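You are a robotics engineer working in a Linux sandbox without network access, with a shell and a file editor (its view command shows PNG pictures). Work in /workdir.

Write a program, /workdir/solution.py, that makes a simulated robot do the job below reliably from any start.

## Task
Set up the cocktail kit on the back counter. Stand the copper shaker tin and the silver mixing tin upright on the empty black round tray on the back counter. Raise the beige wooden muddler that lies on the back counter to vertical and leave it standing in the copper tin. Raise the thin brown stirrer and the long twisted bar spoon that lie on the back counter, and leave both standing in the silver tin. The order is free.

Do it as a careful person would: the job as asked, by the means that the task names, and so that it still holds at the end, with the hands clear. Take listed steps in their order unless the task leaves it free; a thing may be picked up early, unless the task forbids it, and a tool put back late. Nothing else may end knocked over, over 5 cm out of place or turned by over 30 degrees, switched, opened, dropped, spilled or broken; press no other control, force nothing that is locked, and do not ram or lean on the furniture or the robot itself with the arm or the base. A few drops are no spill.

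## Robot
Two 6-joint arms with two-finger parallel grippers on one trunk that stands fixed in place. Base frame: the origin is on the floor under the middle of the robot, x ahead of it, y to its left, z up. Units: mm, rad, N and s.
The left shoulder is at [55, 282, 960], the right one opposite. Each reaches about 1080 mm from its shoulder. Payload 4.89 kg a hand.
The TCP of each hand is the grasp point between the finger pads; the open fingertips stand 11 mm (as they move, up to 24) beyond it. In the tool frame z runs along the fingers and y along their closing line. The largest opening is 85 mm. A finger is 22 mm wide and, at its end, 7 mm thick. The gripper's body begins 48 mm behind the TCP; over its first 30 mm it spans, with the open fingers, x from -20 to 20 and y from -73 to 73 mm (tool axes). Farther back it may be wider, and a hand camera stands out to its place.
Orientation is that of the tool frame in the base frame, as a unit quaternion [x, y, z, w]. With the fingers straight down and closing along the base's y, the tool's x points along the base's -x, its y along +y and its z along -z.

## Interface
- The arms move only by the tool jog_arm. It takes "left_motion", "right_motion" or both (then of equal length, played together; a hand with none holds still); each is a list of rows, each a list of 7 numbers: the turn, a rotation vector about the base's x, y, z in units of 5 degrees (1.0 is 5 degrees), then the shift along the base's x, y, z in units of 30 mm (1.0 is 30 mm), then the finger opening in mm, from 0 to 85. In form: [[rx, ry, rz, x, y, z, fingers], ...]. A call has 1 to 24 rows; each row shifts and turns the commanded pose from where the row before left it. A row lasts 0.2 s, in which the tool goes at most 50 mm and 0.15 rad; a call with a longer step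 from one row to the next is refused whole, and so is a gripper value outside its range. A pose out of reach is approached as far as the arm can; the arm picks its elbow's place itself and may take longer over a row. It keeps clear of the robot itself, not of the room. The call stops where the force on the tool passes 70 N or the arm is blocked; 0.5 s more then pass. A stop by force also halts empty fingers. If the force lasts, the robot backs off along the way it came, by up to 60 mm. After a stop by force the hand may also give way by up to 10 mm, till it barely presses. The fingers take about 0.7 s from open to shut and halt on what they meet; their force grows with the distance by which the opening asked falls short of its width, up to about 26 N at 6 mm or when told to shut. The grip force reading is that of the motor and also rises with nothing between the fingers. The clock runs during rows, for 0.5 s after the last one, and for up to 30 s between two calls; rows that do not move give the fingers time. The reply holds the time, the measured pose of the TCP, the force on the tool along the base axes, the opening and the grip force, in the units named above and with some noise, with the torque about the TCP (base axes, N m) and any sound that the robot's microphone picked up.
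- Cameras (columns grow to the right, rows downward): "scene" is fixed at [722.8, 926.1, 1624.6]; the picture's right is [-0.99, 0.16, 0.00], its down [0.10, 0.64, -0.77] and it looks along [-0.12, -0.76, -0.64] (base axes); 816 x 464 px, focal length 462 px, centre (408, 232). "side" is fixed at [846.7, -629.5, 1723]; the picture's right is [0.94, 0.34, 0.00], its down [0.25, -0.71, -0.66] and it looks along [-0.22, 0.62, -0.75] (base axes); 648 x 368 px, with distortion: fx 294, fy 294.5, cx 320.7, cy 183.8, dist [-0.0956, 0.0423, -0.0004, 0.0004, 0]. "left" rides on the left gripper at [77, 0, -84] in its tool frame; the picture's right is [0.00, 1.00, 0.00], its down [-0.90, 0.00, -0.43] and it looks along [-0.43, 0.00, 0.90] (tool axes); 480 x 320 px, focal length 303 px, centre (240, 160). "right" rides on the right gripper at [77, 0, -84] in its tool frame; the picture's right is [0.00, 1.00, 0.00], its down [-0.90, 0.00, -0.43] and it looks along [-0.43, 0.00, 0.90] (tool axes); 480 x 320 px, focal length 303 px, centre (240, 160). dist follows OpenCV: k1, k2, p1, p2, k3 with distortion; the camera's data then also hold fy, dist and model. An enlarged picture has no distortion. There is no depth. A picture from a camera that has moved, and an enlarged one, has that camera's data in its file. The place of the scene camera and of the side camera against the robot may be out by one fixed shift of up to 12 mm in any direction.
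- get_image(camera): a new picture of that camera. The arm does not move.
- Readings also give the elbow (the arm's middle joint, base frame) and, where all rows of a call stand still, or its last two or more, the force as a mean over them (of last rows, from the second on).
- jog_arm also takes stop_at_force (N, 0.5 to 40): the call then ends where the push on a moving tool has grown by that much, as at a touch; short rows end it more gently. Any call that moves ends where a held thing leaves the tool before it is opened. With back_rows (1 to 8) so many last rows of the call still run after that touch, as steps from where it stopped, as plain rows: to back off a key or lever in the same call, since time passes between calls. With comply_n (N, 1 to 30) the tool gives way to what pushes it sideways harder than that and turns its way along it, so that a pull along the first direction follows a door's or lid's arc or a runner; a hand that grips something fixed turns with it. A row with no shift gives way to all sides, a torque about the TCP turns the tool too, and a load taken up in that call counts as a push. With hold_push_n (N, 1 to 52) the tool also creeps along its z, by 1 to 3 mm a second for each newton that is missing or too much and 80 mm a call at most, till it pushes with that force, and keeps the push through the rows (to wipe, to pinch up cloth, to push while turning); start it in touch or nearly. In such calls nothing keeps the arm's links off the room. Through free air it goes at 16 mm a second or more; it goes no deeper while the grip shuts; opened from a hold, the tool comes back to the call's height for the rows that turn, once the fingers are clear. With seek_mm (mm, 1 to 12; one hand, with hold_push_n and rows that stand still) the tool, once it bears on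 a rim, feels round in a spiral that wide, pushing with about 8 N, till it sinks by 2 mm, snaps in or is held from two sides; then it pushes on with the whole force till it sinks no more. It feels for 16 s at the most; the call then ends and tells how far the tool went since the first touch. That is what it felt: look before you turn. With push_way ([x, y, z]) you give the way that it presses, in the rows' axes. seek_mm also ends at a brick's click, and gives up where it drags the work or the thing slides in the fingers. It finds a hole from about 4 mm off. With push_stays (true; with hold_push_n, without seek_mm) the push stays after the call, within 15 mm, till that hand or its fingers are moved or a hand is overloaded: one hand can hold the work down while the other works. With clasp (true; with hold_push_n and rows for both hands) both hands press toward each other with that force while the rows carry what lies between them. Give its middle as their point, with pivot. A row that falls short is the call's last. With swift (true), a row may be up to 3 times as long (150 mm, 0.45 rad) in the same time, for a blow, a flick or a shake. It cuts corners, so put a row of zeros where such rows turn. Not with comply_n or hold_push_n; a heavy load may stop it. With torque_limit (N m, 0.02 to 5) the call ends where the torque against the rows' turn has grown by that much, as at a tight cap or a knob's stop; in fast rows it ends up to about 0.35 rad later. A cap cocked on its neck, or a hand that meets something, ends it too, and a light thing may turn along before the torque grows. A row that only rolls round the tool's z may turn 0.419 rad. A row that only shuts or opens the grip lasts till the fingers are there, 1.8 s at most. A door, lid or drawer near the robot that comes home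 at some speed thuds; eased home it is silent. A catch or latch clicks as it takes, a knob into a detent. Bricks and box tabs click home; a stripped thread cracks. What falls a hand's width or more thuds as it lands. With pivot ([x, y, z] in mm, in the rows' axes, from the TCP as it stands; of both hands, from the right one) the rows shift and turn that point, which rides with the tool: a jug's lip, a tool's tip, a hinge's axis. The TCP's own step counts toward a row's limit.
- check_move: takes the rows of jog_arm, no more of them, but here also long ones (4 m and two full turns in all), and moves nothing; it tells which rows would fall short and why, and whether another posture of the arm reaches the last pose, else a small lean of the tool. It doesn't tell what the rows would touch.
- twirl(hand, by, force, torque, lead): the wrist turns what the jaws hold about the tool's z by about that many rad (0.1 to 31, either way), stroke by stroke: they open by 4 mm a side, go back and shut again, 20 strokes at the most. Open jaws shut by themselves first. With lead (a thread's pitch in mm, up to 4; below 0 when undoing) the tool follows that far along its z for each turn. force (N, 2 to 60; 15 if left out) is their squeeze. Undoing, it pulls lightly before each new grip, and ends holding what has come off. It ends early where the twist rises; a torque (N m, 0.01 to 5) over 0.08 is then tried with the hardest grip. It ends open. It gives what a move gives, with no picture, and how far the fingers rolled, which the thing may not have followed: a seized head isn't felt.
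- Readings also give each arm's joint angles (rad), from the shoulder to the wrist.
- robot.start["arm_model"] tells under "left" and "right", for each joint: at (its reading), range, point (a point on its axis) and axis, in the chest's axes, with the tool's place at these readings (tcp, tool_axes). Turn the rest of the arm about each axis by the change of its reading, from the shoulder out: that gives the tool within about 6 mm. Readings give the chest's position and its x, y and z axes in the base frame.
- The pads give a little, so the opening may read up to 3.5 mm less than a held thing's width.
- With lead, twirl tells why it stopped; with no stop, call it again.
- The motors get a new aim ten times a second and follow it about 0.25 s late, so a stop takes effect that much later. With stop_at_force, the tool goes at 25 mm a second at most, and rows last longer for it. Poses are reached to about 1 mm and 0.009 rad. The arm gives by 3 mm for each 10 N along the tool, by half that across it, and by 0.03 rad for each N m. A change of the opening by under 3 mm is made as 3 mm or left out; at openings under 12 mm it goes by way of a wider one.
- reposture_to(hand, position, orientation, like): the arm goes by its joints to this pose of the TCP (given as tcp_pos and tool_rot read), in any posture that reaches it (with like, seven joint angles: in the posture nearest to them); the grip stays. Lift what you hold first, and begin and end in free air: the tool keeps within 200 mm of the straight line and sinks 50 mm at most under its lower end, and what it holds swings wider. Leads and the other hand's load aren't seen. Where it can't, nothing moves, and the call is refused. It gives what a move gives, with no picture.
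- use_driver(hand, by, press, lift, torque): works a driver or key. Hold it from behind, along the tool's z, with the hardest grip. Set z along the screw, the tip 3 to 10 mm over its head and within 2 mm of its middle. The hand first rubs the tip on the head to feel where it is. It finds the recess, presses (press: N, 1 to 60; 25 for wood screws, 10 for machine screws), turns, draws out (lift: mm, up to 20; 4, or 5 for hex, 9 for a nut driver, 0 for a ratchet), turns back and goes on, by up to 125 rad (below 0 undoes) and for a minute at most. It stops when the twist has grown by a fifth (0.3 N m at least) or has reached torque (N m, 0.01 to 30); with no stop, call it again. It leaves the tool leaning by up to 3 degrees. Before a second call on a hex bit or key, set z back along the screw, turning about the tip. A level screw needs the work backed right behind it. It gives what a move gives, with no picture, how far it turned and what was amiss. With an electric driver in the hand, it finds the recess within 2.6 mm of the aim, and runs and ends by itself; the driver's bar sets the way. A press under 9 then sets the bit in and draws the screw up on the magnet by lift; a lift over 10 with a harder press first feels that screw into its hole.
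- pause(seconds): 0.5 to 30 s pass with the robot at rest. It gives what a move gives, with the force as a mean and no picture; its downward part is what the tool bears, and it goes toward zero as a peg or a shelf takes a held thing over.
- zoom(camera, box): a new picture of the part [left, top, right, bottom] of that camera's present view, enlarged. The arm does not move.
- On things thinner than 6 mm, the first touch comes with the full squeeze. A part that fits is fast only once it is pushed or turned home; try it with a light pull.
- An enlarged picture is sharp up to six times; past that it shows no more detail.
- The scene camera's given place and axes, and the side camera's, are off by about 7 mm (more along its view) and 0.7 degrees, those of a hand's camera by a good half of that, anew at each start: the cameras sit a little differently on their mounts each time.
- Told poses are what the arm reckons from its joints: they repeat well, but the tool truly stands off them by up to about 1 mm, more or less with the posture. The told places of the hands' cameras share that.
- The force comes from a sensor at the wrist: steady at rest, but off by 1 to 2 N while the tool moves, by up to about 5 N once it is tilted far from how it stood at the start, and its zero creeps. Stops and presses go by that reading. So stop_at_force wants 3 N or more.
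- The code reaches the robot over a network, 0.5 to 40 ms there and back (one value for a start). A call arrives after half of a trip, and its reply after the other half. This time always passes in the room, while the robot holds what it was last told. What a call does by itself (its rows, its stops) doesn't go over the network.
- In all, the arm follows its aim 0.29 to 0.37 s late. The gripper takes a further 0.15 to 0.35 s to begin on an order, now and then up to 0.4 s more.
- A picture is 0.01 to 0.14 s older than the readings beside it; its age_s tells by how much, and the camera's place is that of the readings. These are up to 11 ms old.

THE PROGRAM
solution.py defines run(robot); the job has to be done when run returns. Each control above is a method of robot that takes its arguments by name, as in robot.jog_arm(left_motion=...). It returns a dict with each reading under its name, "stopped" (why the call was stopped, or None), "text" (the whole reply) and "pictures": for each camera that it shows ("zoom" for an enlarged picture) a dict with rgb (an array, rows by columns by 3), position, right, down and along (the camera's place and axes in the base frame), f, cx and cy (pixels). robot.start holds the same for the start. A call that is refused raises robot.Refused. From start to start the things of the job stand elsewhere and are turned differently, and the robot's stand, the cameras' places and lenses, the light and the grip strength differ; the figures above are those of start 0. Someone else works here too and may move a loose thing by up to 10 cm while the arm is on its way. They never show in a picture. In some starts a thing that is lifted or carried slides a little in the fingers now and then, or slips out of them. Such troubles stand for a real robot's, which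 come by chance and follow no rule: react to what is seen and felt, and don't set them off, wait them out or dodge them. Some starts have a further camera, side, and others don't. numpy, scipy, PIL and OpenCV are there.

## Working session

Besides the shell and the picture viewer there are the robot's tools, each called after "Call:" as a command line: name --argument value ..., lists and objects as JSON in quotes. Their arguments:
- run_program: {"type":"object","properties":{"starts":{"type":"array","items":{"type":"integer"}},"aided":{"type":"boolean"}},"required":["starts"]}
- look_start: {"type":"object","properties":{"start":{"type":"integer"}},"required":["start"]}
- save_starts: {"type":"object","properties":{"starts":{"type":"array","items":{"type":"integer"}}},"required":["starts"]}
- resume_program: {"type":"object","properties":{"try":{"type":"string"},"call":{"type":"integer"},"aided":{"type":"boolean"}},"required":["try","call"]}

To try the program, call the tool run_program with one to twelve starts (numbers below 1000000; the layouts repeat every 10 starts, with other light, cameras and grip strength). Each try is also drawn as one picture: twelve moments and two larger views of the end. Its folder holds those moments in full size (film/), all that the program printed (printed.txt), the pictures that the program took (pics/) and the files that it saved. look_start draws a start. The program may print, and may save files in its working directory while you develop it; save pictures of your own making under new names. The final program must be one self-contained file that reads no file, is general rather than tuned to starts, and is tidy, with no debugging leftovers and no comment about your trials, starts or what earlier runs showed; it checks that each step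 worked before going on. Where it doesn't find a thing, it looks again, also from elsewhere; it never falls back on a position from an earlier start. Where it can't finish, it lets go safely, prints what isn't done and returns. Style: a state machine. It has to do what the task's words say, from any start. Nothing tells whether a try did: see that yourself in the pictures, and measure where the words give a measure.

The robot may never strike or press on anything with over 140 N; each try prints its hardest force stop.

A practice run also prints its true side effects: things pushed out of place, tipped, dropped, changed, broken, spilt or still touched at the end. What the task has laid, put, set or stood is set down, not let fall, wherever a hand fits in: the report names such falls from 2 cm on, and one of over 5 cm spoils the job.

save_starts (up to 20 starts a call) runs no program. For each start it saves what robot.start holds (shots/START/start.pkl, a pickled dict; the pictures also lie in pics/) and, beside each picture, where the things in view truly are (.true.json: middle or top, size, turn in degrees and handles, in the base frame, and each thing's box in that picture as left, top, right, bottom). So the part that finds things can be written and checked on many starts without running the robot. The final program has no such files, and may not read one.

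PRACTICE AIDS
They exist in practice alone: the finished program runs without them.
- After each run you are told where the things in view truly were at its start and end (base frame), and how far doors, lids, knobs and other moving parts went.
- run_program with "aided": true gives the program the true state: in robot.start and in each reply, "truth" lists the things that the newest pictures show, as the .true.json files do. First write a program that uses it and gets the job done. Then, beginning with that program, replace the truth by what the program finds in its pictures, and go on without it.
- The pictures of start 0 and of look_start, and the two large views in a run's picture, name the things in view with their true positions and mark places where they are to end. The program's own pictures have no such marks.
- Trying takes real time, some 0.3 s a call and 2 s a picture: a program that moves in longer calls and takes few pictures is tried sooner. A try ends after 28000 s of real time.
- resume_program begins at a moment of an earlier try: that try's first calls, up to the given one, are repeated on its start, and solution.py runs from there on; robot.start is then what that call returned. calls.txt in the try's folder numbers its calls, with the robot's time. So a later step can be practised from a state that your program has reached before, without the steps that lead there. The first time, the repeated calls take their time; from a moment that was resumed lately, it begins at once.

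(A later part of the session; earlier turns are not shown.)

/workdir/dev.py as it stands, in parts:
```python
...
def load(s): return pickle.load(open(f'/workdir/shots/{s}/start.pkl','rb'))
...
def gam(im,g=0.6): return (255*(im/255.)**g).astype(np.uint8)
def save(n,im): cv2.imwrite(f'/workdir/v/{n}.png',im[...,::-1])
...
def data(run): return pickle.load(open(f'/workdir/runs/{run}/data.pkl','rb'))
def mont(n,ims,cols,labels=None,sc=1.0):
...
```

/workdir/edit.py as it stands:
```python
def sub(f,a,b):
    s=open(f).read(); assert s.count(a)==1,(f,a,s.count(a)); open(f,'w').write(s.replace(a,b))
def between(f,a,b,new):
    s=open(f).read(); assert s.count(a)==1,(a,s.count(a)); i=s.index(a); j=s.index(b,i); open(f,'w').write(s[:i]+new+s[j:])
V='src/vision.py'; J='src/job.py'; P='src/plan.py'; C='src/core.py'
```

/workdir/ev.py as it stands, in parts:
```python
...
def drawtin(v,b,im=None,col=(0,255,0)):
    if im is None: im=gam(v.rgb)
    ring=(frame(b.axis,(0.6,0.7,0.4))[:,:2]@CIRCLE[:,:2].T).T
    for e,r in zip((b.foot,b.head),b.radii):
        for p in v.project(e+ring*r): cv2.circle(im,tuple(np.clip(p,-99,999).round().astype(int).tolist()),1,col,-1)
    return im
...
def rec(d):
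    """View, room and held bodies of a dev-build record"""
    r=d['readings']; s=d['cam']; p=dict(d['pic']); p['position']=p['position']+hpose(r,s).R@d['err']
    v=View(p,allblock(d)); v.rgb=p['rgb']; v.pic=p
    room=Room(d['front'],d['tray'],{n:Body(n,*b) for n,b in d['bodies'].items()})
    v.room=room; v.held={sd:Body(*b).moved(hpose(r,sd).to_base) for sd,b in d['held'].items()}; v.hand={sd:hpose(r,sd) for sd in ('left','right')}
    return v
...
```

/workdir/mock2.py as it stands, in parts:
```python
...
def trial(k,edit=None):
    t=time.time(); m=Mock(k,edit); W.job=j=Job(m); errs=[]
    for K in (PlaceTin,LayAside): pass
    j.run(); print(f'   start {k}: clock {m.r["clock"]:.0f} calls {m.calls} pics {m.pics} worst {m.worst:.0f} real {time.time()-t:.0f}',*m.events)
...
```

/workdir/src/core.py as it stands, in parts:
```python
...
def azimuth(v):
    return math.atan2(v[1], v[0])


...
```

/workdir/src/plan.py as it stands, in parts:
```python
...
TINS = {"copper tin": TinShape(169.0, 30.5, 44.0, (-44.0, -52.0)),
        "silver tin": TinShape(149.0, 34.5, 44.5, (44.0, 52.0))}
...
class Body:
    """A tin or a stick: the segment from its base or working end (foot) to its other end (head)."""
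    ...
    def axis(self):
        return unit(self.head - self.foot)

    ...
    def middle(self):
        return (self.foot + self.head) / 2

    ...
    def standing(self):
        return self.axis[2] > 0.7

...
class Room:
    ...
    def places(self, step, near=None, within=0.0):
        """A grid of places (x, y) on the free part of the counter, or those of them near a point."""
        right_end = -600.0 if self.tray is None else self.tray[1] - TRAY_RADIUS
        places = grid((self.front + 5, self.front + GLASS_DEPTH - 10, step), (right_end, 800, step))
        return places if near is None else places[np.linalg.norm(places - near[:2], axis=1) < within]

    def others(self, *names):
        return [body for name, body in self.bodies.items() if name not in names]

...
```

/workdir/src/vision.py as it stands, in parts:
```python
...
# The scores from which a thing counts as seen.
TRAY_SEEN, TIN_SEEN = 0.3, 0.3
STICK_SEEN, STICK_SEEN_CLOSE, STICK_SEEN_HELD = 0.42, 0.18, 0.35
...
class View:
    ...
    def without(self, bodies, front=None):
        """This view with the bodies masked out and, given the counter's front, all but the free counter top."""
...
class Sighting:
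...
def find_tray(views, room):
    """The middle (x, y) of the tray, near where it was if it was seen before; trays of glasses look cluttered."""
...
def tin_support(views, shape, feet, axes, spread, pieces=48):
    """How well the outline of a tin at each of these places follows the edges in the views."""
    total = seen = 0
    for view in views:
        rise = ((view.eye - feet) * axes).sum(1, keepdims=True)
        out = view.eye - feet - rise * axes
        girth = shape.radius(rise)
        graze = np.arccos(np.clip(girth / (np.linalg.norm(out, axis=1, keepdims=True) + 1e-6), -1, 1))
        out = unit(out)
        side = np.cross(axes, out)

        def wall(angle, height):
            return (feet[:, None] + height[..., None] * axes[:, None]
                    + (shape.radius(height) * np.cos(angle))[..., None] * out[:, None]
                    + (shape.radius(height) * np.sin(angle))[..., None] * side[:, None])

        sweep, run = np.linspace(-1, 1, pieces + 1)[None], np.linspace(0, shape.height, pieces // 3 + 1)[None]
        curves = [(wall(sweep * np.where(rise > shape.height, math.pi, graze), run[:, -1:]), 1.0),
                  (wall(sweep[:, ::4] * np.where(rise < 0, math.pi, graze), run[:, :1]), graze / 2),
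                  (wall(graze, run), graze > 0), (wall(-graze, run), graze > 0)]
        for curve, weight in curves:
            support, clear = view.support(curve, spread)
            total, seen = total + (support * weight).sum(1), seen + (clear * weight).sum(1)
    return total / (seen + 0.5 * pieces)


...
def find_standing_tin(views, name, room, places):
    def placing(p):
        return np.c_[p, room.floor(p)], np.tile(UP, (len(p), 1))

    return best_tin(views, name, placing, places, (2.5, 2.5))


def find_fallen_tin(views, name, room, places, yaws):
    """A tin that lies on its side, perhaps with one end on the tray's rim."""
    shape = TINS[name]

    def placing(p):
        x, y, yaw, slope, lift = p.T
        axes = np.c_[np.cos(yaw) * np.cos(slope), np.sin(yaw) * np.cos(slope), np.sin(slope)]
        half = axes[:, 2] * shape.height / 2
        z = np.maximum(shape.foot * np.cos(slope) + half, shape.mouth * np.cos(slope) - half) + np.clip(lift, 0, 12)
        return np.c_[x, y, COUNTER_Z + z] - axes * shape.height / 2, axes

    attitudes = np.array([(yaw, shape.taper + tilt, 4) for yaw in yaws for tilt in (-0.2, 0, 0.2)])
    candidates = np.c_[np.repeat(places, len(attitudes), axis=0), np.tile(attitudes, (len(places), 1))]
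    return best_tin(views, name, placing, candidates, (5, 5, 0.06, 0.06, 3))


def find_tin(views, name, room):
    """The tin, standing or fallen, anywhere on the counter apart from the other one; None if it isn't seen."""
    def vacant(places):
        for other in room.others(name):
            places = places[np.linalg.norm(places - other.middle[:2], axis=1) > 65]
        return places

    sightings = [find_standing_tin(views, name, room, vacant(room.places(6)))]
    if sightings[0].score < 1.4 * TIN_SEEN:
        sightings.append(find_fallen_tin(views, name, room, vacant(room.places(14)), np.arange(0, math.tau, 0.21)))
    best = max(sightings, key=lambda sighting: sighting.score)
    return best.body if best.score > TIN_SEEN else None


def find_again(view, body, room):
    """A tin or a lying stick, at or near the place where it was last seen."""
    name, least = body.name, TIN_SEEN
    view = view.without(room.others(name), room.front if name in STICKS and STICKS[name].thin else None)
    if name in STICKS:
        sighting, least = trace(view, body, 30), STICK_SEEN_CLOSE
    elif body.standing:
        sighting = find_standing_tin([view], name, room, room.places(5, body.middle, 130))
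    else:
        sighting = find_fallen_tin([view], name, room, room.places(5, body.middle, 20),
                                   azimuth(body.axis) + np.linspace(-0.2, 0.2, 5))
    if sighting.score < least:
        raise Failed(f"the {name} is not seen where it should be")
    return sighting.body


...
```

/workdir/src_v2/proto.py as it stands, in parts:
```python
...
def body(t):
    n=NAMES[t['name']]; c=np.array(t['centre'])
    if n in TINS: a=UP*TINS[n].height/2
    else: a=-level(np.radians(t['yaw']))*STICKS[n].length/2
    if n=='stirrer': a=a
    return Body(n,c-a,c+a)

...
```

View /workdir/v/a.png

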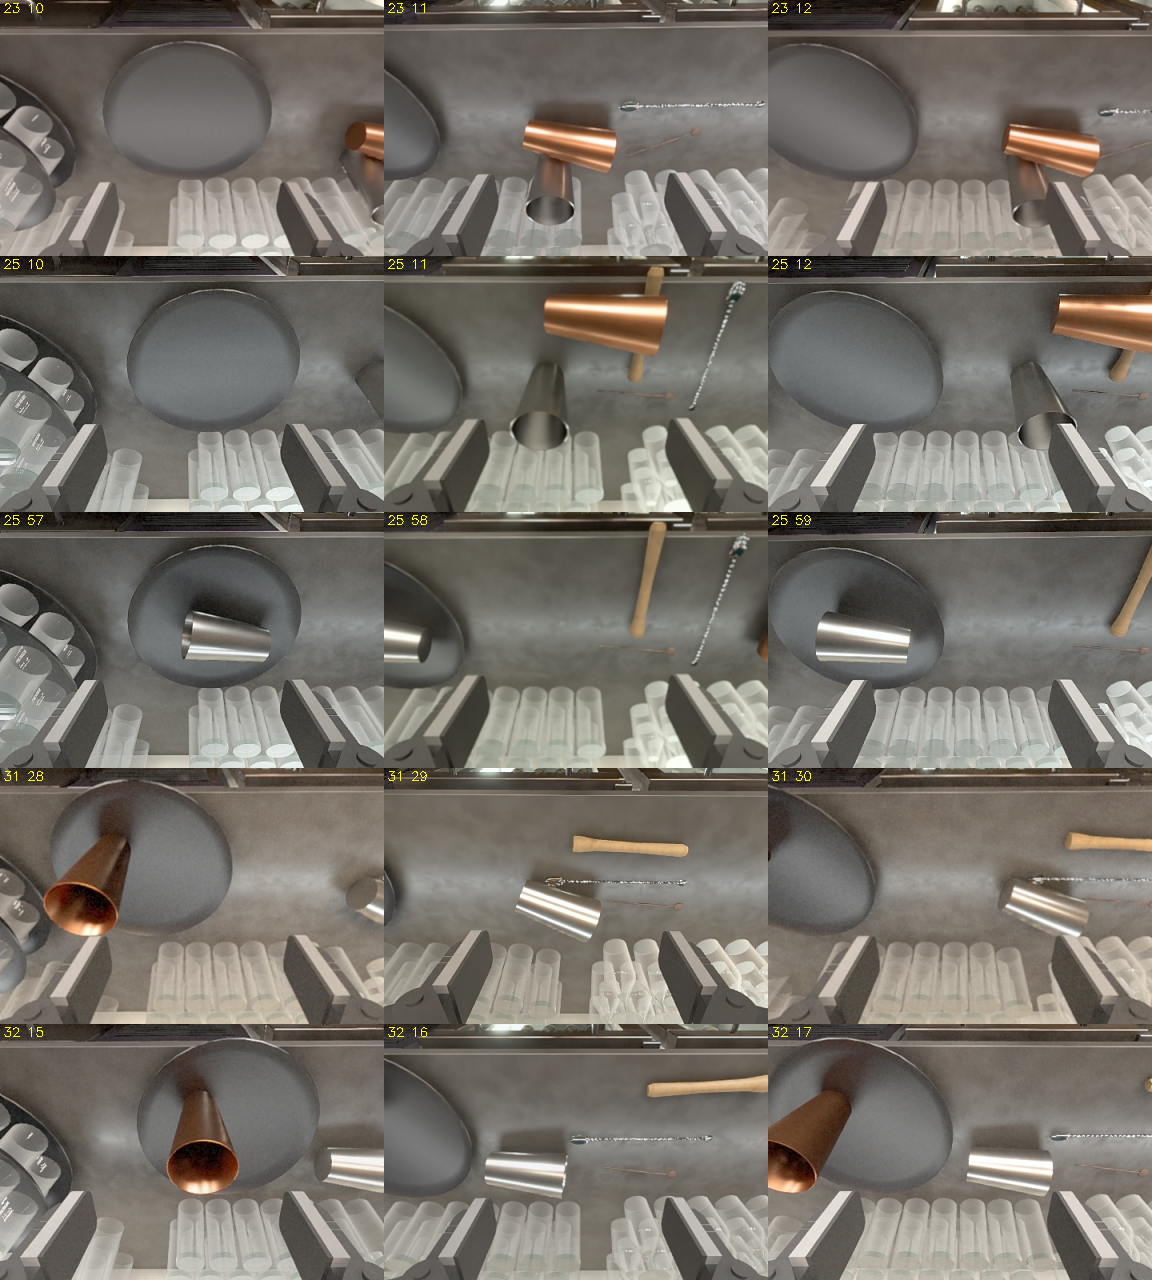

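```bash
cd /workdir; head -c 600 runs/011_start24/calls.txt; echo; grep -n "29[0-5]\.[0-9]" runs/011_start24/calls.txt | cut -c1-300; grep -B3 -A22 "APPROACH ('StandStick', 'muddler'" runs/011_start24/log.txt | tail -26 | cut -c1-120; grep -A32 "INJECT drop silver" runs/011_start32/log.txt | tail -1;  awk '/INJECT drop silver/{f=1} f' runs/011_start32/log.txt | grep -v find_lying | sed -n 22,62p | cut -c1-130
```

```text
1 2.1 s jog_arm
2 4.4 s jog_arm
3 4.4 s get_image
4 4.4 s get_image
5 7.1 s jog_arm
6 7.1 s get_image
7 10.1 s jog_arm
8 12.5 s jog_arm
9 12.5 s get_image
10 18.3 s jog_arm
11 18.3 s get_image
12 20.1 s jog_arm
13 20.1 s get_image
14 23.0 s jog_arm
15 25.0 s jog_arm
16 26.5 s jog_arm
17 28.3 s jog_arm
18 30.0 s jog_arm
19 30.9 s jog_arm
20 32.2 s jog_arm
21 32.2 s get_image
22 34.5 s jog_arm
23 36.9 s jog_arm
24 39.8 s jog_arm
25 39.8 s get_image
26 39.8 s get_image
27 42.5 s jog_arm
28 42.5 s get_image
29 45.1 s jog_arm
30 47.4 s jog_arm
31 47.4 s get_image
32 52.8 s jog_arm
33 52.8 s get_ima
148:148 290.1 s jog_arm
149:149 293.0 s jog_arm
150:150 295.4 s jog_arm
      find_stick_in_tin 0.00/1.0 sti [690, -252, 908]->[765, -221, 1059] 0.4s
      find_stick_in_tin 0.64/1.0 sti [737, -232, 908]->[757, -241, 1078] 0.3s
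== CHOOSE None
== APPROACH ('StandStick', 'muddler', 'left')
  243.1 r 15  [604.1, -494.6, 1328.3] F [0.8, 0.1, 0.2] gap 85.1   
  246.9 l 16  [692.1, -0.7, 1010.4] F [0.5, 0.3, -0.4] gap 85.1   
  pic 38 left
      find_again mud [651, -191, 912]->[696, 9, 912]
  248.7 l 2  [692.9, -5.8, 961.3] F [0.2, -0.3, 0.0] gap 50.0   
  pic 39 left
      find_again mud [656, -189, 912]->[696, 12, 912]
== GRASP ('StandStick', 'muddler', 'left')
  250.7 l 5 feel [692.6, -6.2, 927.9] F [0.2, -1.1, -0.2] gap 50.0   
  253.1 l 9 feel [692.4, -5.1, 920.9] F [0.2, 0.2, 0.2] gap 50.0 stopped in row 9 (left hand): the force on the tool cha
  253.9 l 1  [692.3, -5.4, 923.8] F [0.6, -0.1, -0.6] gap 50.0   
  255.8 l 3  [692.3, -5.4, 923.9] F [0.7, 0.0, -0.1] gap 27.2   
== CARRY ('StandStick', 'muddler', 'left')
  256.7 l 1  [692.6, -5.2, 926.9] F [-0.3, 0.1, -0.9] gap 27.2   
  259.9 l 13  [714.9, 92.8, 926.5] F [0.7, 0.0, -1.2] gap 27.2   
  261.6 l 5  [715.1, 93.1, 971.7] F [0.4, -0.2, -1.3] gap 27.2   
  266.7 l 22  [689.4, 24.0, 1139.5] F [-2.6, -1.8, -1.2] gap 27.2   
  268.9 l 8  [689.8, 25.3, 1319.8] F [-2.5, -1.9, -1.2] gap 27.2   
  272.4 l 14  [622.2, -321.2, 1321.7] F [-3.1, -1.8, -0.4] gap 27.2   
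  pic 40 right
      find_standing_tin 0.57/1.0 cop [635, -326, 905]->[635, -326, 1074] 0.1s
      find_again cop [635, -326, 905]->[635, -326, 1074]
      find_lying_stick 0.73/1.0 sti [809, 399, 902]->[783, 230, 902] 0.2s
      find_stick_on_counter 0.82/1.0 sti [812, 398, 902]->[787, 229, 902] 0.7s
== CHOOSE None
== APPROACH ('PlaceTin', 'silver tin', 'left')
  88.1 r 9  [530.3, -260.4, 1240.6] F [-0.2, 0.2, 0.4] gap 85.2   
  92.7 l 19  [733.9, 230.4, 966.6] F [-0.9, -1.1, 5.1] gap 85.2   
  pic 18 left
      find_fallen_tin 0.65/1.0 sil [761, -1, 934]->[772, 147, 946] 0.9s
      find_again sil [761, -1, 934]->[772, 147, 946]
  94.7 l 2  [730.6, 190.7, 962.0] F [-1.0, -0.3, 4.9] gap 36.4   
  pic 19 left
      find_fallen_tin 0.63/1.0 sil [760, -1, 934]->[771, 147, 946] 0.8s
      find_again sil [760, -1, 934]->[771, 147, 946]
== GRASP ('PlaceTin', 'silver tin', 'left')
  97.8 l 7 feel [730.7, 139.0, 956.2] F [-1.2, -0.6, 5.3] gap 36.4   
  99.7 l 3  [731.0, 139.0, 957.7] F [-1.2, -1.2, 9.3] gap 7.2   
== CARRY ('PlaceTin', 'silver tin', 'left')
  101.9 l 8  [730.4, 138.8, 1018.6] F [-0.9, -0.7, 2.7] gap 7.2   
  pic 20 left
      find_held_tin 0.55/1.0 sil [759, -1, 992]->[772, 146, 1005] 0.8s
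  107.7 l 23  [723.5, -102.1, 1100.8] F [-0.7, 0.6, -1.7] gap 7.2   
  pic 21 left
      find_held_tin 0.51/1.0 sil [735, -144, 960]->[735, -142, 1109] 0.7s
      find_tray [ 690.75 -197.  ]
== SET_DOWN ('PlaceTin', 'silver tin', 'left')
  110.4 l 6 feel [723.4, -102.5, 1058.6] F [-0.2, 0.1, -1.4] gap 7.2   
  114.0 l 21 feel [722.7, -102.4, 1045.6] F [-0.6, 0.3, 0.5] gap 7.2 stopped in row 15 (left hand): the force on the tool changed 
  115.6 l 3  [722.7, -102.4, 1045.6] F [-0.6, 0.4, 0.3] gap 36.8   
== CHECK ('PlaceTin', 'silver tin', 'left')
  118.1 l 9  [723.2, -102.6, 1136.3] F [-0.8, 0.5, -0.4] gap 36.8   
  pic 22 left
      find_standing_tin 0.59/1.0 sil [734, -144, 905]->[734, -144, 1054] 0.1s
      find_again sil [734, -144, 905]->[734, -144, 1054]
== CHOOSE None
== APPROACH ('StandStick', 'stirrer', 'left')
  121.7 r 14  [704.6, -310.0, 1307.9] F [0.5, 0.8, -1.5] gap 85.2   
  126.0 l 18  [788.6, 241.7, 1013.8] F [0.0, -0.5, 0.4] gap 85.2   
  pic 23 left
      find_again sti [811, 399, 902]->[785, 230, 902]
  127.7 l 5  [786.7, 241.5, 963.3] F [0.1, -0.3, 0.1] gap 25.9   
  pic 24 left
      find_again sti [811, 399, 902]->[785, 230, 902]
```

```bash
cd /workdir; python3 - <<'E'
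from ev import *
import pprint
S=load(0); pprint.pprint(S['arm_model']['left'],width=150,compact=True); print([k for k in S])
import cv2
a=cv2.imread('runs/011_start24/film/'+sorted(__import__('os').listdir('runs/011_start24/film'))[8]); b=cv2.imread('start0/pics/000_side.png')
save('a',gam(np.vstack([a,cv2.resize(b,(a.shape[1],a.shape[1]*b.shape[0]//b.shape[1]))])[...,::-1]))
E
ls runs/011_start24/film
```

```text
{'at': [0.03281, -0.30264, 0.0, 1.45176, 1.14912, 1.57062, 0.03299],
 'axis': [[0.0, 0.0, -1.0], [0.0328, 0.9995, 0.0], [0.0, 0.0, 0.0], [0.0328, 0.9995, 0.0], [-0.0328, -0.9995, 0.0], [0.9995, -0.0328, 0.0],
          [0.0, 0.0001, 1.0]],
 'point': [[60.0, 420.0, 0.0], [55.5, 282.1, 0.0], [55.5, 282.1, 0.0], [-66.8, 417.2, 405.7], [290.7, 405.4, 566.1], [286.5, 278.5, 566.1],
           [386.5, 275.2, 466.1]],
 'range': [[-2.96706, 2.96706], [-1.65806, 1.95477], [0.0, 0.0], [0.03491, 2.86234], [-1.15192, 4.76475], [-2.96706, 2.96706], [-3.05433, 3.05433]],
 'slides': [False, False, False, False, False, False, False],
 'tcp': [386.5, 275.2, 324.1],
 'tool_axes': [[-1.0, -0.0001, 0.0], [-0.0001, 1.0, -0.0001], [0.0, -0.0001, -1.0]]}
['stopped', 'text', 'clock', 'left_tcp_pos', 'left_tool_rot', 'left_force', 'left_torque', 'left_finger_gap', 'left_grip_force', 'left_joint angles', 'left_elbow', 'right_tcp_pos', 'right_tool_rot', 'right_force', 'right_torque', 'right_finger_gap', 'right_grip_force', 'right_joint angles', 'right_elbow', 'chest position', 'chest axes', 'pictures', 'arm_model']
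00_0s.png
01_25s.png
02_42s.png
03_74s.png
04_94s.png
05_121s.png
06_147s.png
07_185s.png
08_220s.png
09_280s.png
10_330s.png
11_401s.png
```

View /workdir/v/a.png

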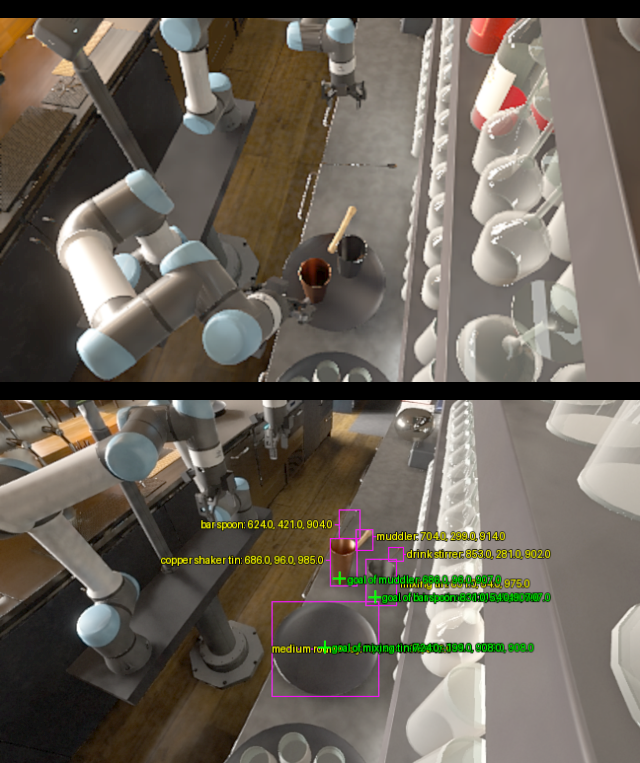

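```bash
cd /workdir; grep -n "sil \[7[0-9]*, -[0-9]*, 905\|FAILED\|INJECT\|== APP" runs/011_start32/log.txt | cut -c1-100 | awk '{k=$5$6; if(k!=p)print; p=k}' | sed -n 5,60p; cat > m2.py <<'E'
from mock2 import *
from m1h import *
trial(2,put('stirrer',[672,28,903],[650,197,903]))
E
cat > m1h.py <<'E'
from mock2 import *
def put(name,foot,head):
    def e(room): room.bodies[name]=Body(name,np.array(foot,float),np.array(head,float))
    return e
E
python3 m2.py
```

```text
145:      find_standing_tin 0.59/1.0 sil [734, -144, 905]->[734, -144, 1054] 0.1s
146:      find_again sil [734, -144, 905]->[734, -144, 1054]
148:== APPROACH ('StandStick', 'stirrer', 'left')
168:FAILED the stirrer slipped out of the fingers
183:      find_standing_tin 0.51/1.0 sil [744, -209, 905]->[744, -209, 1054] 0.4s
200:== APPROACH ('LayAside', 'stirrer', 'left')
221:FAILED the stirrer slipped out of the fingers
235:      find_standing_tin 0.51/1.0 sil [744, -209, 905]->[744, -209, 1054] 0.4s
252:== APPROACH ('LayAside', 'stirrer', 'left')
298:FAILED there is no room to raise the stirrer
318:      find_standing_tin 0.52/1.0 sil [744, -209, 905]->[744, -209, 1054] 0.4s
335:== APPROACH ('StandStick', 'stirrer', 'left')
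353:FAILED there is no room to raise the stirrer
371:      find_standing_tin 0.53/1.0 sil [744, -209, 905]->[744, -209, 1054] 0.4s
388:== APPROACH ('StandStick', 'stirrer', 'left')
406:FAILED there is no room to raise the stirrer
424:      find_standing_tin 0.52/1.0 sil [744, -209, 905]->[744, -209, 1054] 0.4s
441:== APPROACH ('StandStick', 'stirrer', 'left')
459:FAILED there is no room to raise the stirrer
477:      find_standing_tin 0.52/1.0 sil [744, -209, 905]->[744, -209, 1054] 0.4s
494:== APPROACH ('StandStick', 'stirrer', 'left')
512:FAILED there is no room to raise the stirrer
530:      find_standing_tin 0.51/1.0 sil [744, -209, 905]->[744, -209, 1054] 0.4s
547:== APPROACH ('StandStick', 'muddler', 'left')
564:INJECT drop muddler
567:FAILED the muddler slipped out of the fingers
582:      find_standing_tin 0.52/1.0 sil [744, -209, 905]->[744, -209, 1054] 0.4s
599:== APPROACH ('StandStick', 'muddler', 'left')
641:== APPROACH ('StandStick', 'bar spoon', 'left')
659:FAILED there is no room to raise the bar spoon
678:      find_standing_tin 0.58/1.0 sil [744, -209, 905]->[744, -209, 1054] 0.4s
699:== APPROACH ('StandStick', 'bar spoon', 'left')
722:      find_standing_tin 0.56/1.0 sil [742, -209, 905]->[742, -209, 1054] 0.0s
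723:      find_again sil [742, -209, 905]->[742, -209, 1054]
734:      find_standing_tin 0.54/1.0 sil [742, -209, 905]->[742, -209, 1054] 0.0s
735:      find_again sil [742, -209, 905]->[742, -209, 1054]
750:      find_standing_tin 0.57/1.0 sil [744, -209, 905]->[744, -209, 1054] 0.4s
The cocktail kit is set up.
   start 2: clock 192 calls 87 pics 30 worst 4 real 4 cop@0 sil@0 sti@0 mud@-0 bar@0
```

```bash
cd /workdir; ls runs/011_start32/film; sed -n 140,180p runs/011_start32/log.txt | cut -c1-120; python3 - <<'E'
from ev import *
import os
F=sorted(os.listdir('runs/011_start32/film'))
mont('a',[gam(cv2.imread('runs/011_start32/film/'+f)[...,::-1]) for f in F[1:5]],2,F[1:5])
E
```

```text
00_0s.png
01_32s.png
02_70s.png
03_102s.png
04_130s.png
05_170s.png
06_239s.png
07_297s.png
08_374s.png
09_467s.png
10_646s.png
11_762s.png
  114.0 l 21 feel [722.7, -102.4, 1045.6] F [-0.6, 0.3, 0.5] gap 7.2 stopped in row 15 (left hand): the force on the too
  115.6 l 3  [722.7, -102.4, 1045.6] F [-0.6, 0.4, 0.3] gap 36.8   
== CHECK ('PlaceTin', 'silver tin', 'left')
  118.1 l 9  [723.2, -102.6, 1136.3] F [-0.8, 0.5, -0.4] gap 36.8   
  pic 22 left
      find_standing_tin 0.59/1.0 sil [734, -144, 905]->[734, -144, 1054] 0.1s
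      find_again sil [734, -144, 905]->[734, -144, 1054]
== CHOOSE None
== APPROACH ('StandStick', 'stirrer', 'left')
  121.7 r 14  [704.6, -310.0, 1307.9] F [0.5, 0.8, -1.5] gap 85.2   
  126.0 l 18  [788.6, 241.7, 1013.8] F [0.0, -0.5, 0.4] gap 85.2   
  pic 23 left
      find_again sti [811, 399, 902]->[785, 230, 902]
  127.7 l 5  [786.7, 241.5, 963.3] F [0.1, -0.3, 0.1] gap 25.9   
  pic 24 left
      find_again sti [811, 399, 902]->[785, 230, 902]
== GRASP ('StandStick', 'stirrer', 'left')
  129.7 l 5 feel [786.8, 241.3, 931.1] F [-0.2, -0.2, 0.5] gap 25.9   
  132.2 l 9 feel [786.9, 241.5, 923.9] F [0.1, 0.0, 0.7] gap 25.9 stopped in row 9 (left hand): the force on the tool ch
  133.6 l 3  [786.9, 241.5, 924.3] F [0.6, -0.3, 1.4] gap 18.0   
  135.1 l 3  [786.9, 241.5, 924.3] F [0.0, 0.0, 0.6] gap 13.9   
  136.7 l 3  [787.2, 241.4, 924.3] F [1.2, -0.3, 2.8] gap 10.3   
  138.8 l 3  [786.7, 241.5, 924.3] F [0.4, -0.1, 0.6] gap 6.5   
  140.4 l 3  [786.7, 241.5, 924.3] F [0.3, 0.0, 0.5] gap 4.0   
== CARRY ('StandStick', 'stirrer', 'left')
  142.1 l 5  [786.4, 241.4, 969.1] F [0.0, -0.3, 0.1] gap 4.0   
  146.4 l 18  [709.2, 92.7, 1110.2] F [-1.4, 0.2, 3.8] gap 4.0   
  148.7 l 8  [710.3, 92.7, 1269.4] F [-1.3, 0.2, 3.6] gap 0.0   
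FAILED the stirrer slipped out of the fingers
== RECOVER ('StandStick', 'stirrer', 'left')
  149.2 l 9  [710.3, 92.7, 1270.3] F [-1.1, 0.2, 3.5] gap 0.0 stopped in row 1 (left hand): the held thing left the tool
== SURVEY None
  152.4 l 13  [529.5, 459.9, 1239.9] F [-0.2, -0.5, 0.0] gap 85.2   
  155.9 r 14  [529.9, -260.2, 1239.8] F [-0.6, -0.4, 0.8] gap 85.2   
  pic 25 left
  pic 26 right
  158.6 l 10  [529.9, 170.1, 1239.8] F [-0.4, 0.4, 0.3] gap 85.2   
  pic 27 left
  161.3 l 10  [530.3, 460.3, 1240.0] F [-0.3, 0.0, 0.1] gap 85.2   
  163.8 r 9  [529.7, -19.5, 1239.8] F [-0.3, -0.6, 0.3] gap 85.2   
  pic 28 right
```

View /workdir/v/a.png

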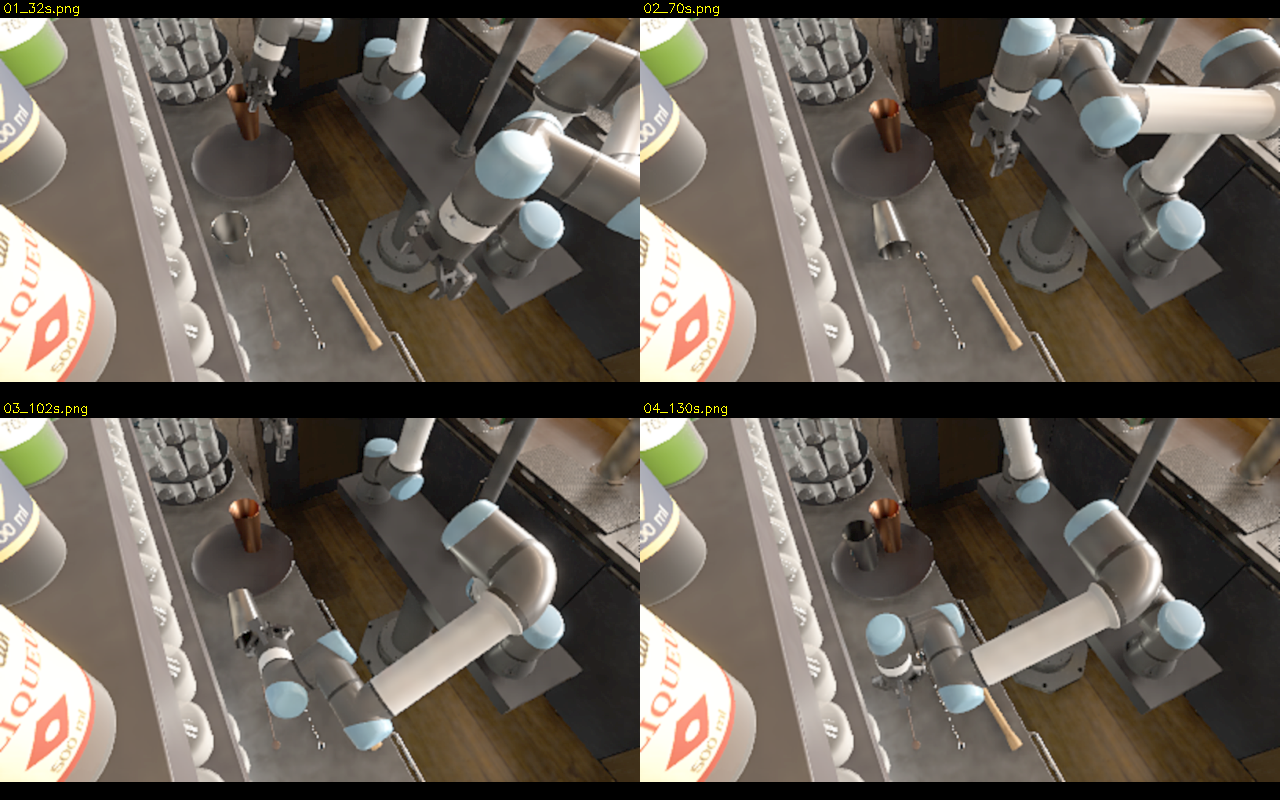

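```bash
cd /workdir
grep "find_fallen" runs/008_start16/log.txt | head -4; cat > t12.py <<'E'
from ev import *
CASES=[('010_start28',9,'copper tin',[678,60,931],[611,214,945]),
('011_start23',9,'copper tin',[688,72,930],[724,236,945]),
('011_start25',9,'copper tin',[580,126,930],[585,293,958]),
('011_start25',56,'copper tin',[764,574,932],[595,568,944]),
('011_start25',56,'silver tin',[734,-125,934],[697,-269,948]),
('011_start31',27,'silver tin',[690,60,934],[718,206,945]),
('011_start32',14,'silver tin',[761,-1,934],[772,147,946]),
('011_start22',9,'copper tin',None,None),('011_start27',9,'copper tin',None,None),('011_start28',9,'copper tin',None,None),
('010_start23',2,'silver tin',None,None),('010_start24',28,'silver tin',None,None),('010_start25',2,'copper tin',None,None)]
def show(b): return None if b is None else (b.foot.round().astype(int).tolist(),b.head.round().astype(int).tolist())
if __name__=='__main__':
    ims=[];lab=[]
    for run,i,n,f,h in CASES:
        D=data(run); assert all(d['state']=='SURVEY' for d in D[i:i+4]),run
        V=[rec(d) for d in D[i:i+4]]; room=V[0].room; room.front=room.front
        if room.tray is None: room.tray=find_tray(V,room)
        room.bodies={}; t=time.time()
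        r=find_fallen_tin(V,n,room,room.places(14),np.arange(0,math.tau,0.21))
        e=None if f is None or r.body is None else ((r.body.foot-f).round().astype(int).tolist(),(r.body.head-h).round().astype(int).tolist())
        print(run,n[:3],'%.2f'%r.score,'TRUE' if f else 'none',e if f else show(r.body),'%.0fs'%(time.time()-t),flush=True)
        if r.body is not None:
            v=min(V,key=lambda v:abs(v.eye[1]-r.body.middle[1])); ims.append(drawtin(v,r.body)); lab.append(f'{run} {r.score:.2f}')
    mont('a',ims,4,lab,0.65)
E
python3 t12.py
```

```text
      find_fallen_tin 0.57/1.0 cop [714, -316, 934]->[654, -159, 944] 8.5s
      find_fallen_tin 0.40/1.0 sil [684, -281, 963]->[632, -143, 944] 9.7s
      find_fallen_tin 0.60/1.0 cop [716, -317, 930]->[655, -160, 944] 11.7s
      find_fallen_tin 0.38/1.0 sil [658, 543, 975]->[513, 543, 943] 11.4s
010_start28 cop 0.00 TRUE None 7s
011_start23 cop 0.56 TRUE ([0, 0, 0], [0, 1, 0]) 6s
011_start25 cop 0.33 TRUE ([-32, -7, 39], [-10, -7, -2]) 6s
011_start25 cop 0.56 TRUE ([0, 0, -2], [0, 1, 0]) 6s
011_start25 sil 0.51 TRUE ([-1, 0, 0], [-1, 0, 1]) 5s
011_start31 sil 0.40 TRUE ([-83, 31, 51], [-257, -118, 11]) 6s
011_start32 sil 0.53 TRUE ([-8, 1, 4], [-2, 0, 1]) 6s
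011_start22 cop 0.00 none None 6s
011_start27 cop 0.00 none None 6s
011_start28 cop 0.00 none None 6s
010_start23 sil 0.44 none ([607, 28, 982], [461, 29, 949]) 6s
010_start24 sil 0.41 none ([656, 106, 984], [510, 107, 953]) 6s
010_start25 cop 0.41 none ([675, 32, 976], [509, 37, 943]) 6s
```

```bash
cd /workdir; python3 - <<'E'
from edit import *
sub(V,'''    """How well the outline of a tin at each of these places follows the edges in the views."""''',
'''    """How well the edges in the views follow the outline of a tin at each place, and its highlights if it lies."""''')
sub(V,'''        for curve, weight in curves:
''','''        if lying:
            curves += [(wall(part * graze, run), 0.5 * (graze > 0)) for part in (-0.45, -0.15, 0.15, 0.45)]
        for curve, weight in curves:
''')
sub(V,'''    total = seen = 0
    for view in views:
        rise''','''    total = seen = 0
    lying = axes[:, 2].max() < 0.5
    for view in views:
        rise''')
sub(V,'''        x, y, yaw, slope, lift = p.T
''','''        x, y, yaw, tilt, lift = p.T
        slope = shape.taper + np.clip(tilt, -0.2, 0.2)
''')
sub(V,'''    attitudes = np.array([(yaw, shape.taper + tilt, 4) for yaw in yaws for tilt in (-0.2, 0, 0.2)])
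''','''    attitudes = np.array([(yaw, 0, 2) for yaw in yaws])
''')
sub(V,'''        sightings.append(find_fallen_tin(views, name, room, vacant(room.places(14)), np.arange(0, math.tau, 0.21)))
''','''        sightings.append(find_fallen_tin([view.without([], room.front) for view in views], name, room,
                                         vacant(room.places(12)), np.arange(0, math.tau, 0.175)))
''')
sub('t12.py','find_fallen_tin(V,n,room,room.places(14),np.arange(0,math.tau,0.21))','find_fallen_tin([v.without([],room.front) for v in V],n,room,room.places(12),np.arange(0,math.tau,0.175))')
sub('t12.py',"CASES=[","CASES=[('008_start16',29,'copper tin',[715,-316,932],[654,-159,944]),")
E
python3 t12.py
```

```text
008_start16 cop 0.54 TRUE ([-1, 0, 1], [-1, 0, 2]) 7s
010_start28 cop 0.45 TRUE ([-1, 1, -1], [-4, 0, -1]) 7s
011_start23 cop 0.61 TRUE ([0, 0, 0], [-1, 1, 0]) 7s
011_start25 cop 0.55 TRUE ([5, 5, 0], [6, 4, 4]) 7s
011_start25 cop 0.51 TRUE ([-2, -2, 1], [-2, -1, 4]) 7s
011_start25 sil 0.55 TRUE ([-1, 0, 0], [-1, 0, 1]) 7s
011_start31 sil 0.52 TRUE ([-15, 6, 0], [13, -3, 2]) 7s
011_start32 sil 0.55 TRUE ([-7, 1, 2], [-2, 1, 2]) 6s
011_start22 cop 0.00 none None 7s
011_start27 cop 0.00 none None 7s
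011_start28 cop 0.00 none None 7s
010_start23 sil 0.37 none ([512, 132, 955], [463, 272, 944]) 6s
010_start24 sil 0.30 none ([932, -432, 947], [834, -319, 944]) 6s
010_start25 cop 0.00 none None 6s
```

View /workdir/v/a.png

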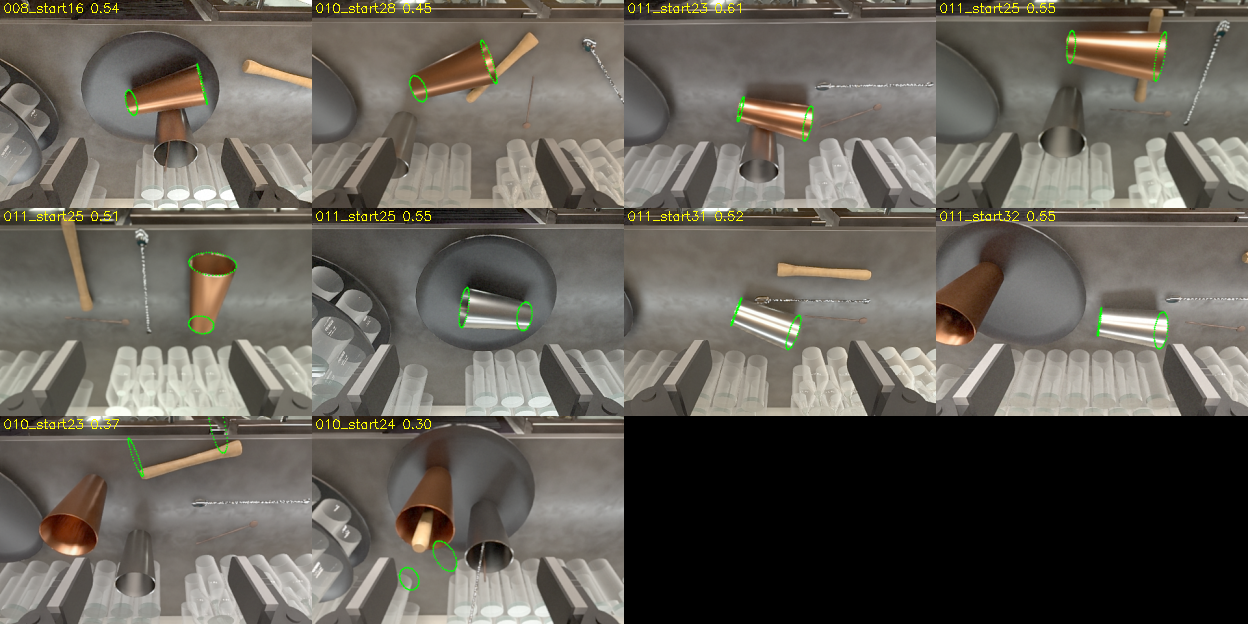

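```bash
cd /workdir; python3 - <<'E'
from edit import *
sub(V,'''        if lying:
            curves += [(wall(part * graze, run), 0.5 * (graze > 0)) for part in (-0.45, -0.15, 0.15, 0.45)]
''','''        if lying.any():
            curves += [(wall(part * graze, run), 0.5 * lying * (graze > 0)) for part in (-0.45, -0.15, 0.15, 0.45)]
''')
sub(V,'''    lying = axes[:, 2].max() < 0.5
''','''    lying = axes[:, 2:] < 0.6
''')
sub(V,'TRAY_SEEN, TIN_SEEN = 0.3, 0.3','TRAY_SEEN, TIN_SEEN, TIN_SEEN_PLAINLY = 0.3, 0.3, 0.4')
between(V,'''    sightings = [find_standing_tin(views, name, room, vacant''','def find_again','''    standing = find_standing_tin(views, name, room, vacant(room.places(6)))
    if standing.score < TIN_SEEN_PLAINLY:
        fallen = find_fallen_tin([view.without([], room.front) for view in views], name, room,
                                 vacant(room.places(12)), np.arange(0, math.tau, 0.175))
        if fallen.score > TIN_SEEN_PLAINLY:
            return fallen.body
    return standing.body if standing.score > TIN_SEEN else None


''')
E
python3 - <<'E'
from ev import *
ims=[];lab=[]
for run in ('008_start16','010_start28','011_start23','011_start25','011_start32'):
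    D=data(run); k=0; prev=None
    for i,d in enumerate(D):
        if d['state'] in('APPROACH','CHECK') and d['cur'] in TINS:
            v=rec(d); n=d['cur']; b=v.room.bodies[n]
            if b.axis[2]>0.4 or (run=='011_start25' and 40<i<60) : continue
            k+=1
            if k>(14 if run=='011_start25' else 3): break
            r=find_fallen_tin([v.without(v.room.others(n))], n, v.room, v.room.places(5, b.middle, 20), azimuth(b.axis) + np.linspace(-0.2, 0.2, 5))
            print(run,i,'%.2f'%r.score,r.body and (r.body.foot.round(),r.body.head.round()))
            if r.body: ims.append(drawtin(v,r.body)); lab.append(f'{run} {i} {r.score:.2f}')
mont('a',ims[:25],5,lab,0.55)
E
```

```text
008_start16 37 0.14 (array([ 687., -190.,  954.]), array([ 538., -192.,  956.]))
008_start16 46 0.13 (array([ 683., -134.,  937.]), array([ 545., -186.,  955.]))
008_start16 55 0.15 (array([ 664., -235.,  935.]), array([ 533., -173.,  971.]))
010_start28 15 0.49 (array([676.,  60., 933.]), array([610., 214., 946.]))
010_start28 16 0.48 (array([678.,  60., 933.]), array([611., 214., 946.]))
011_start23 22 0.49 (array([665.,  75., 930.]), array([686., 242., 945.]))
011_start23 23 0.48 (array([664.,  75., 930.]), array([683., 242., 946.]))
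011_start23 24 0.60 (array([663.,  74., 932.]), array([684., 241., 949.]))
011_start25 17 0.45 (array([593., 125., 930.]), array([596., 293., 949.]))
011_start25 18 0.54 (array([588., 129., 930.]), array([592., 293., 968.]))
011_start25 19 0.46 (array([583., 128., 932.]), array([592., 293., 966.]))
011_start25 20 0.30 (array([587., 125., 930.]), array([591., 293., 953.]))
011_start25 29 0.43 (array([572., 127., 935.]), array([580., 293., 960.]))
011_start25 30 0.41 (array([583., 153., 949.]), array([599., 321., 944.]))
011_start25 31 0.49 (array([583., 130., 931.]), array([594., 295., 965.]))
011_start25 32 0.42 (array([586., 125., 930.]), array([597., 293., 944.]))
011_start25 37 0.45 (array([587., 127., 930.]), array([593., 294., 960.]))
011_start25 38 0.43 (array([586., 126., 930.]), array([595., 294., 951.]))
011_start25 39 0.35 (array([586., 125., 930.]), array([594., 293., 946.]))
011_start25 40 0.36 (array([738., 541., 930.]), array([569., 543., 948.]))
011_start25 64 0.49 (array([ 732., -133.,  934.]), array([ 699., -278.,  948.]))
011_start25 65 0.45 (array([ 733., -132.,  938.]), array([ 699., -277.,  952.]))
011_start32 18 0.59 (array([761.,  -1., 935.]), array([772., 147., 946.]))
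011_start32 19 0.55 (array([760.,  -1., 934.]), array([771., 147., 946.]))
```

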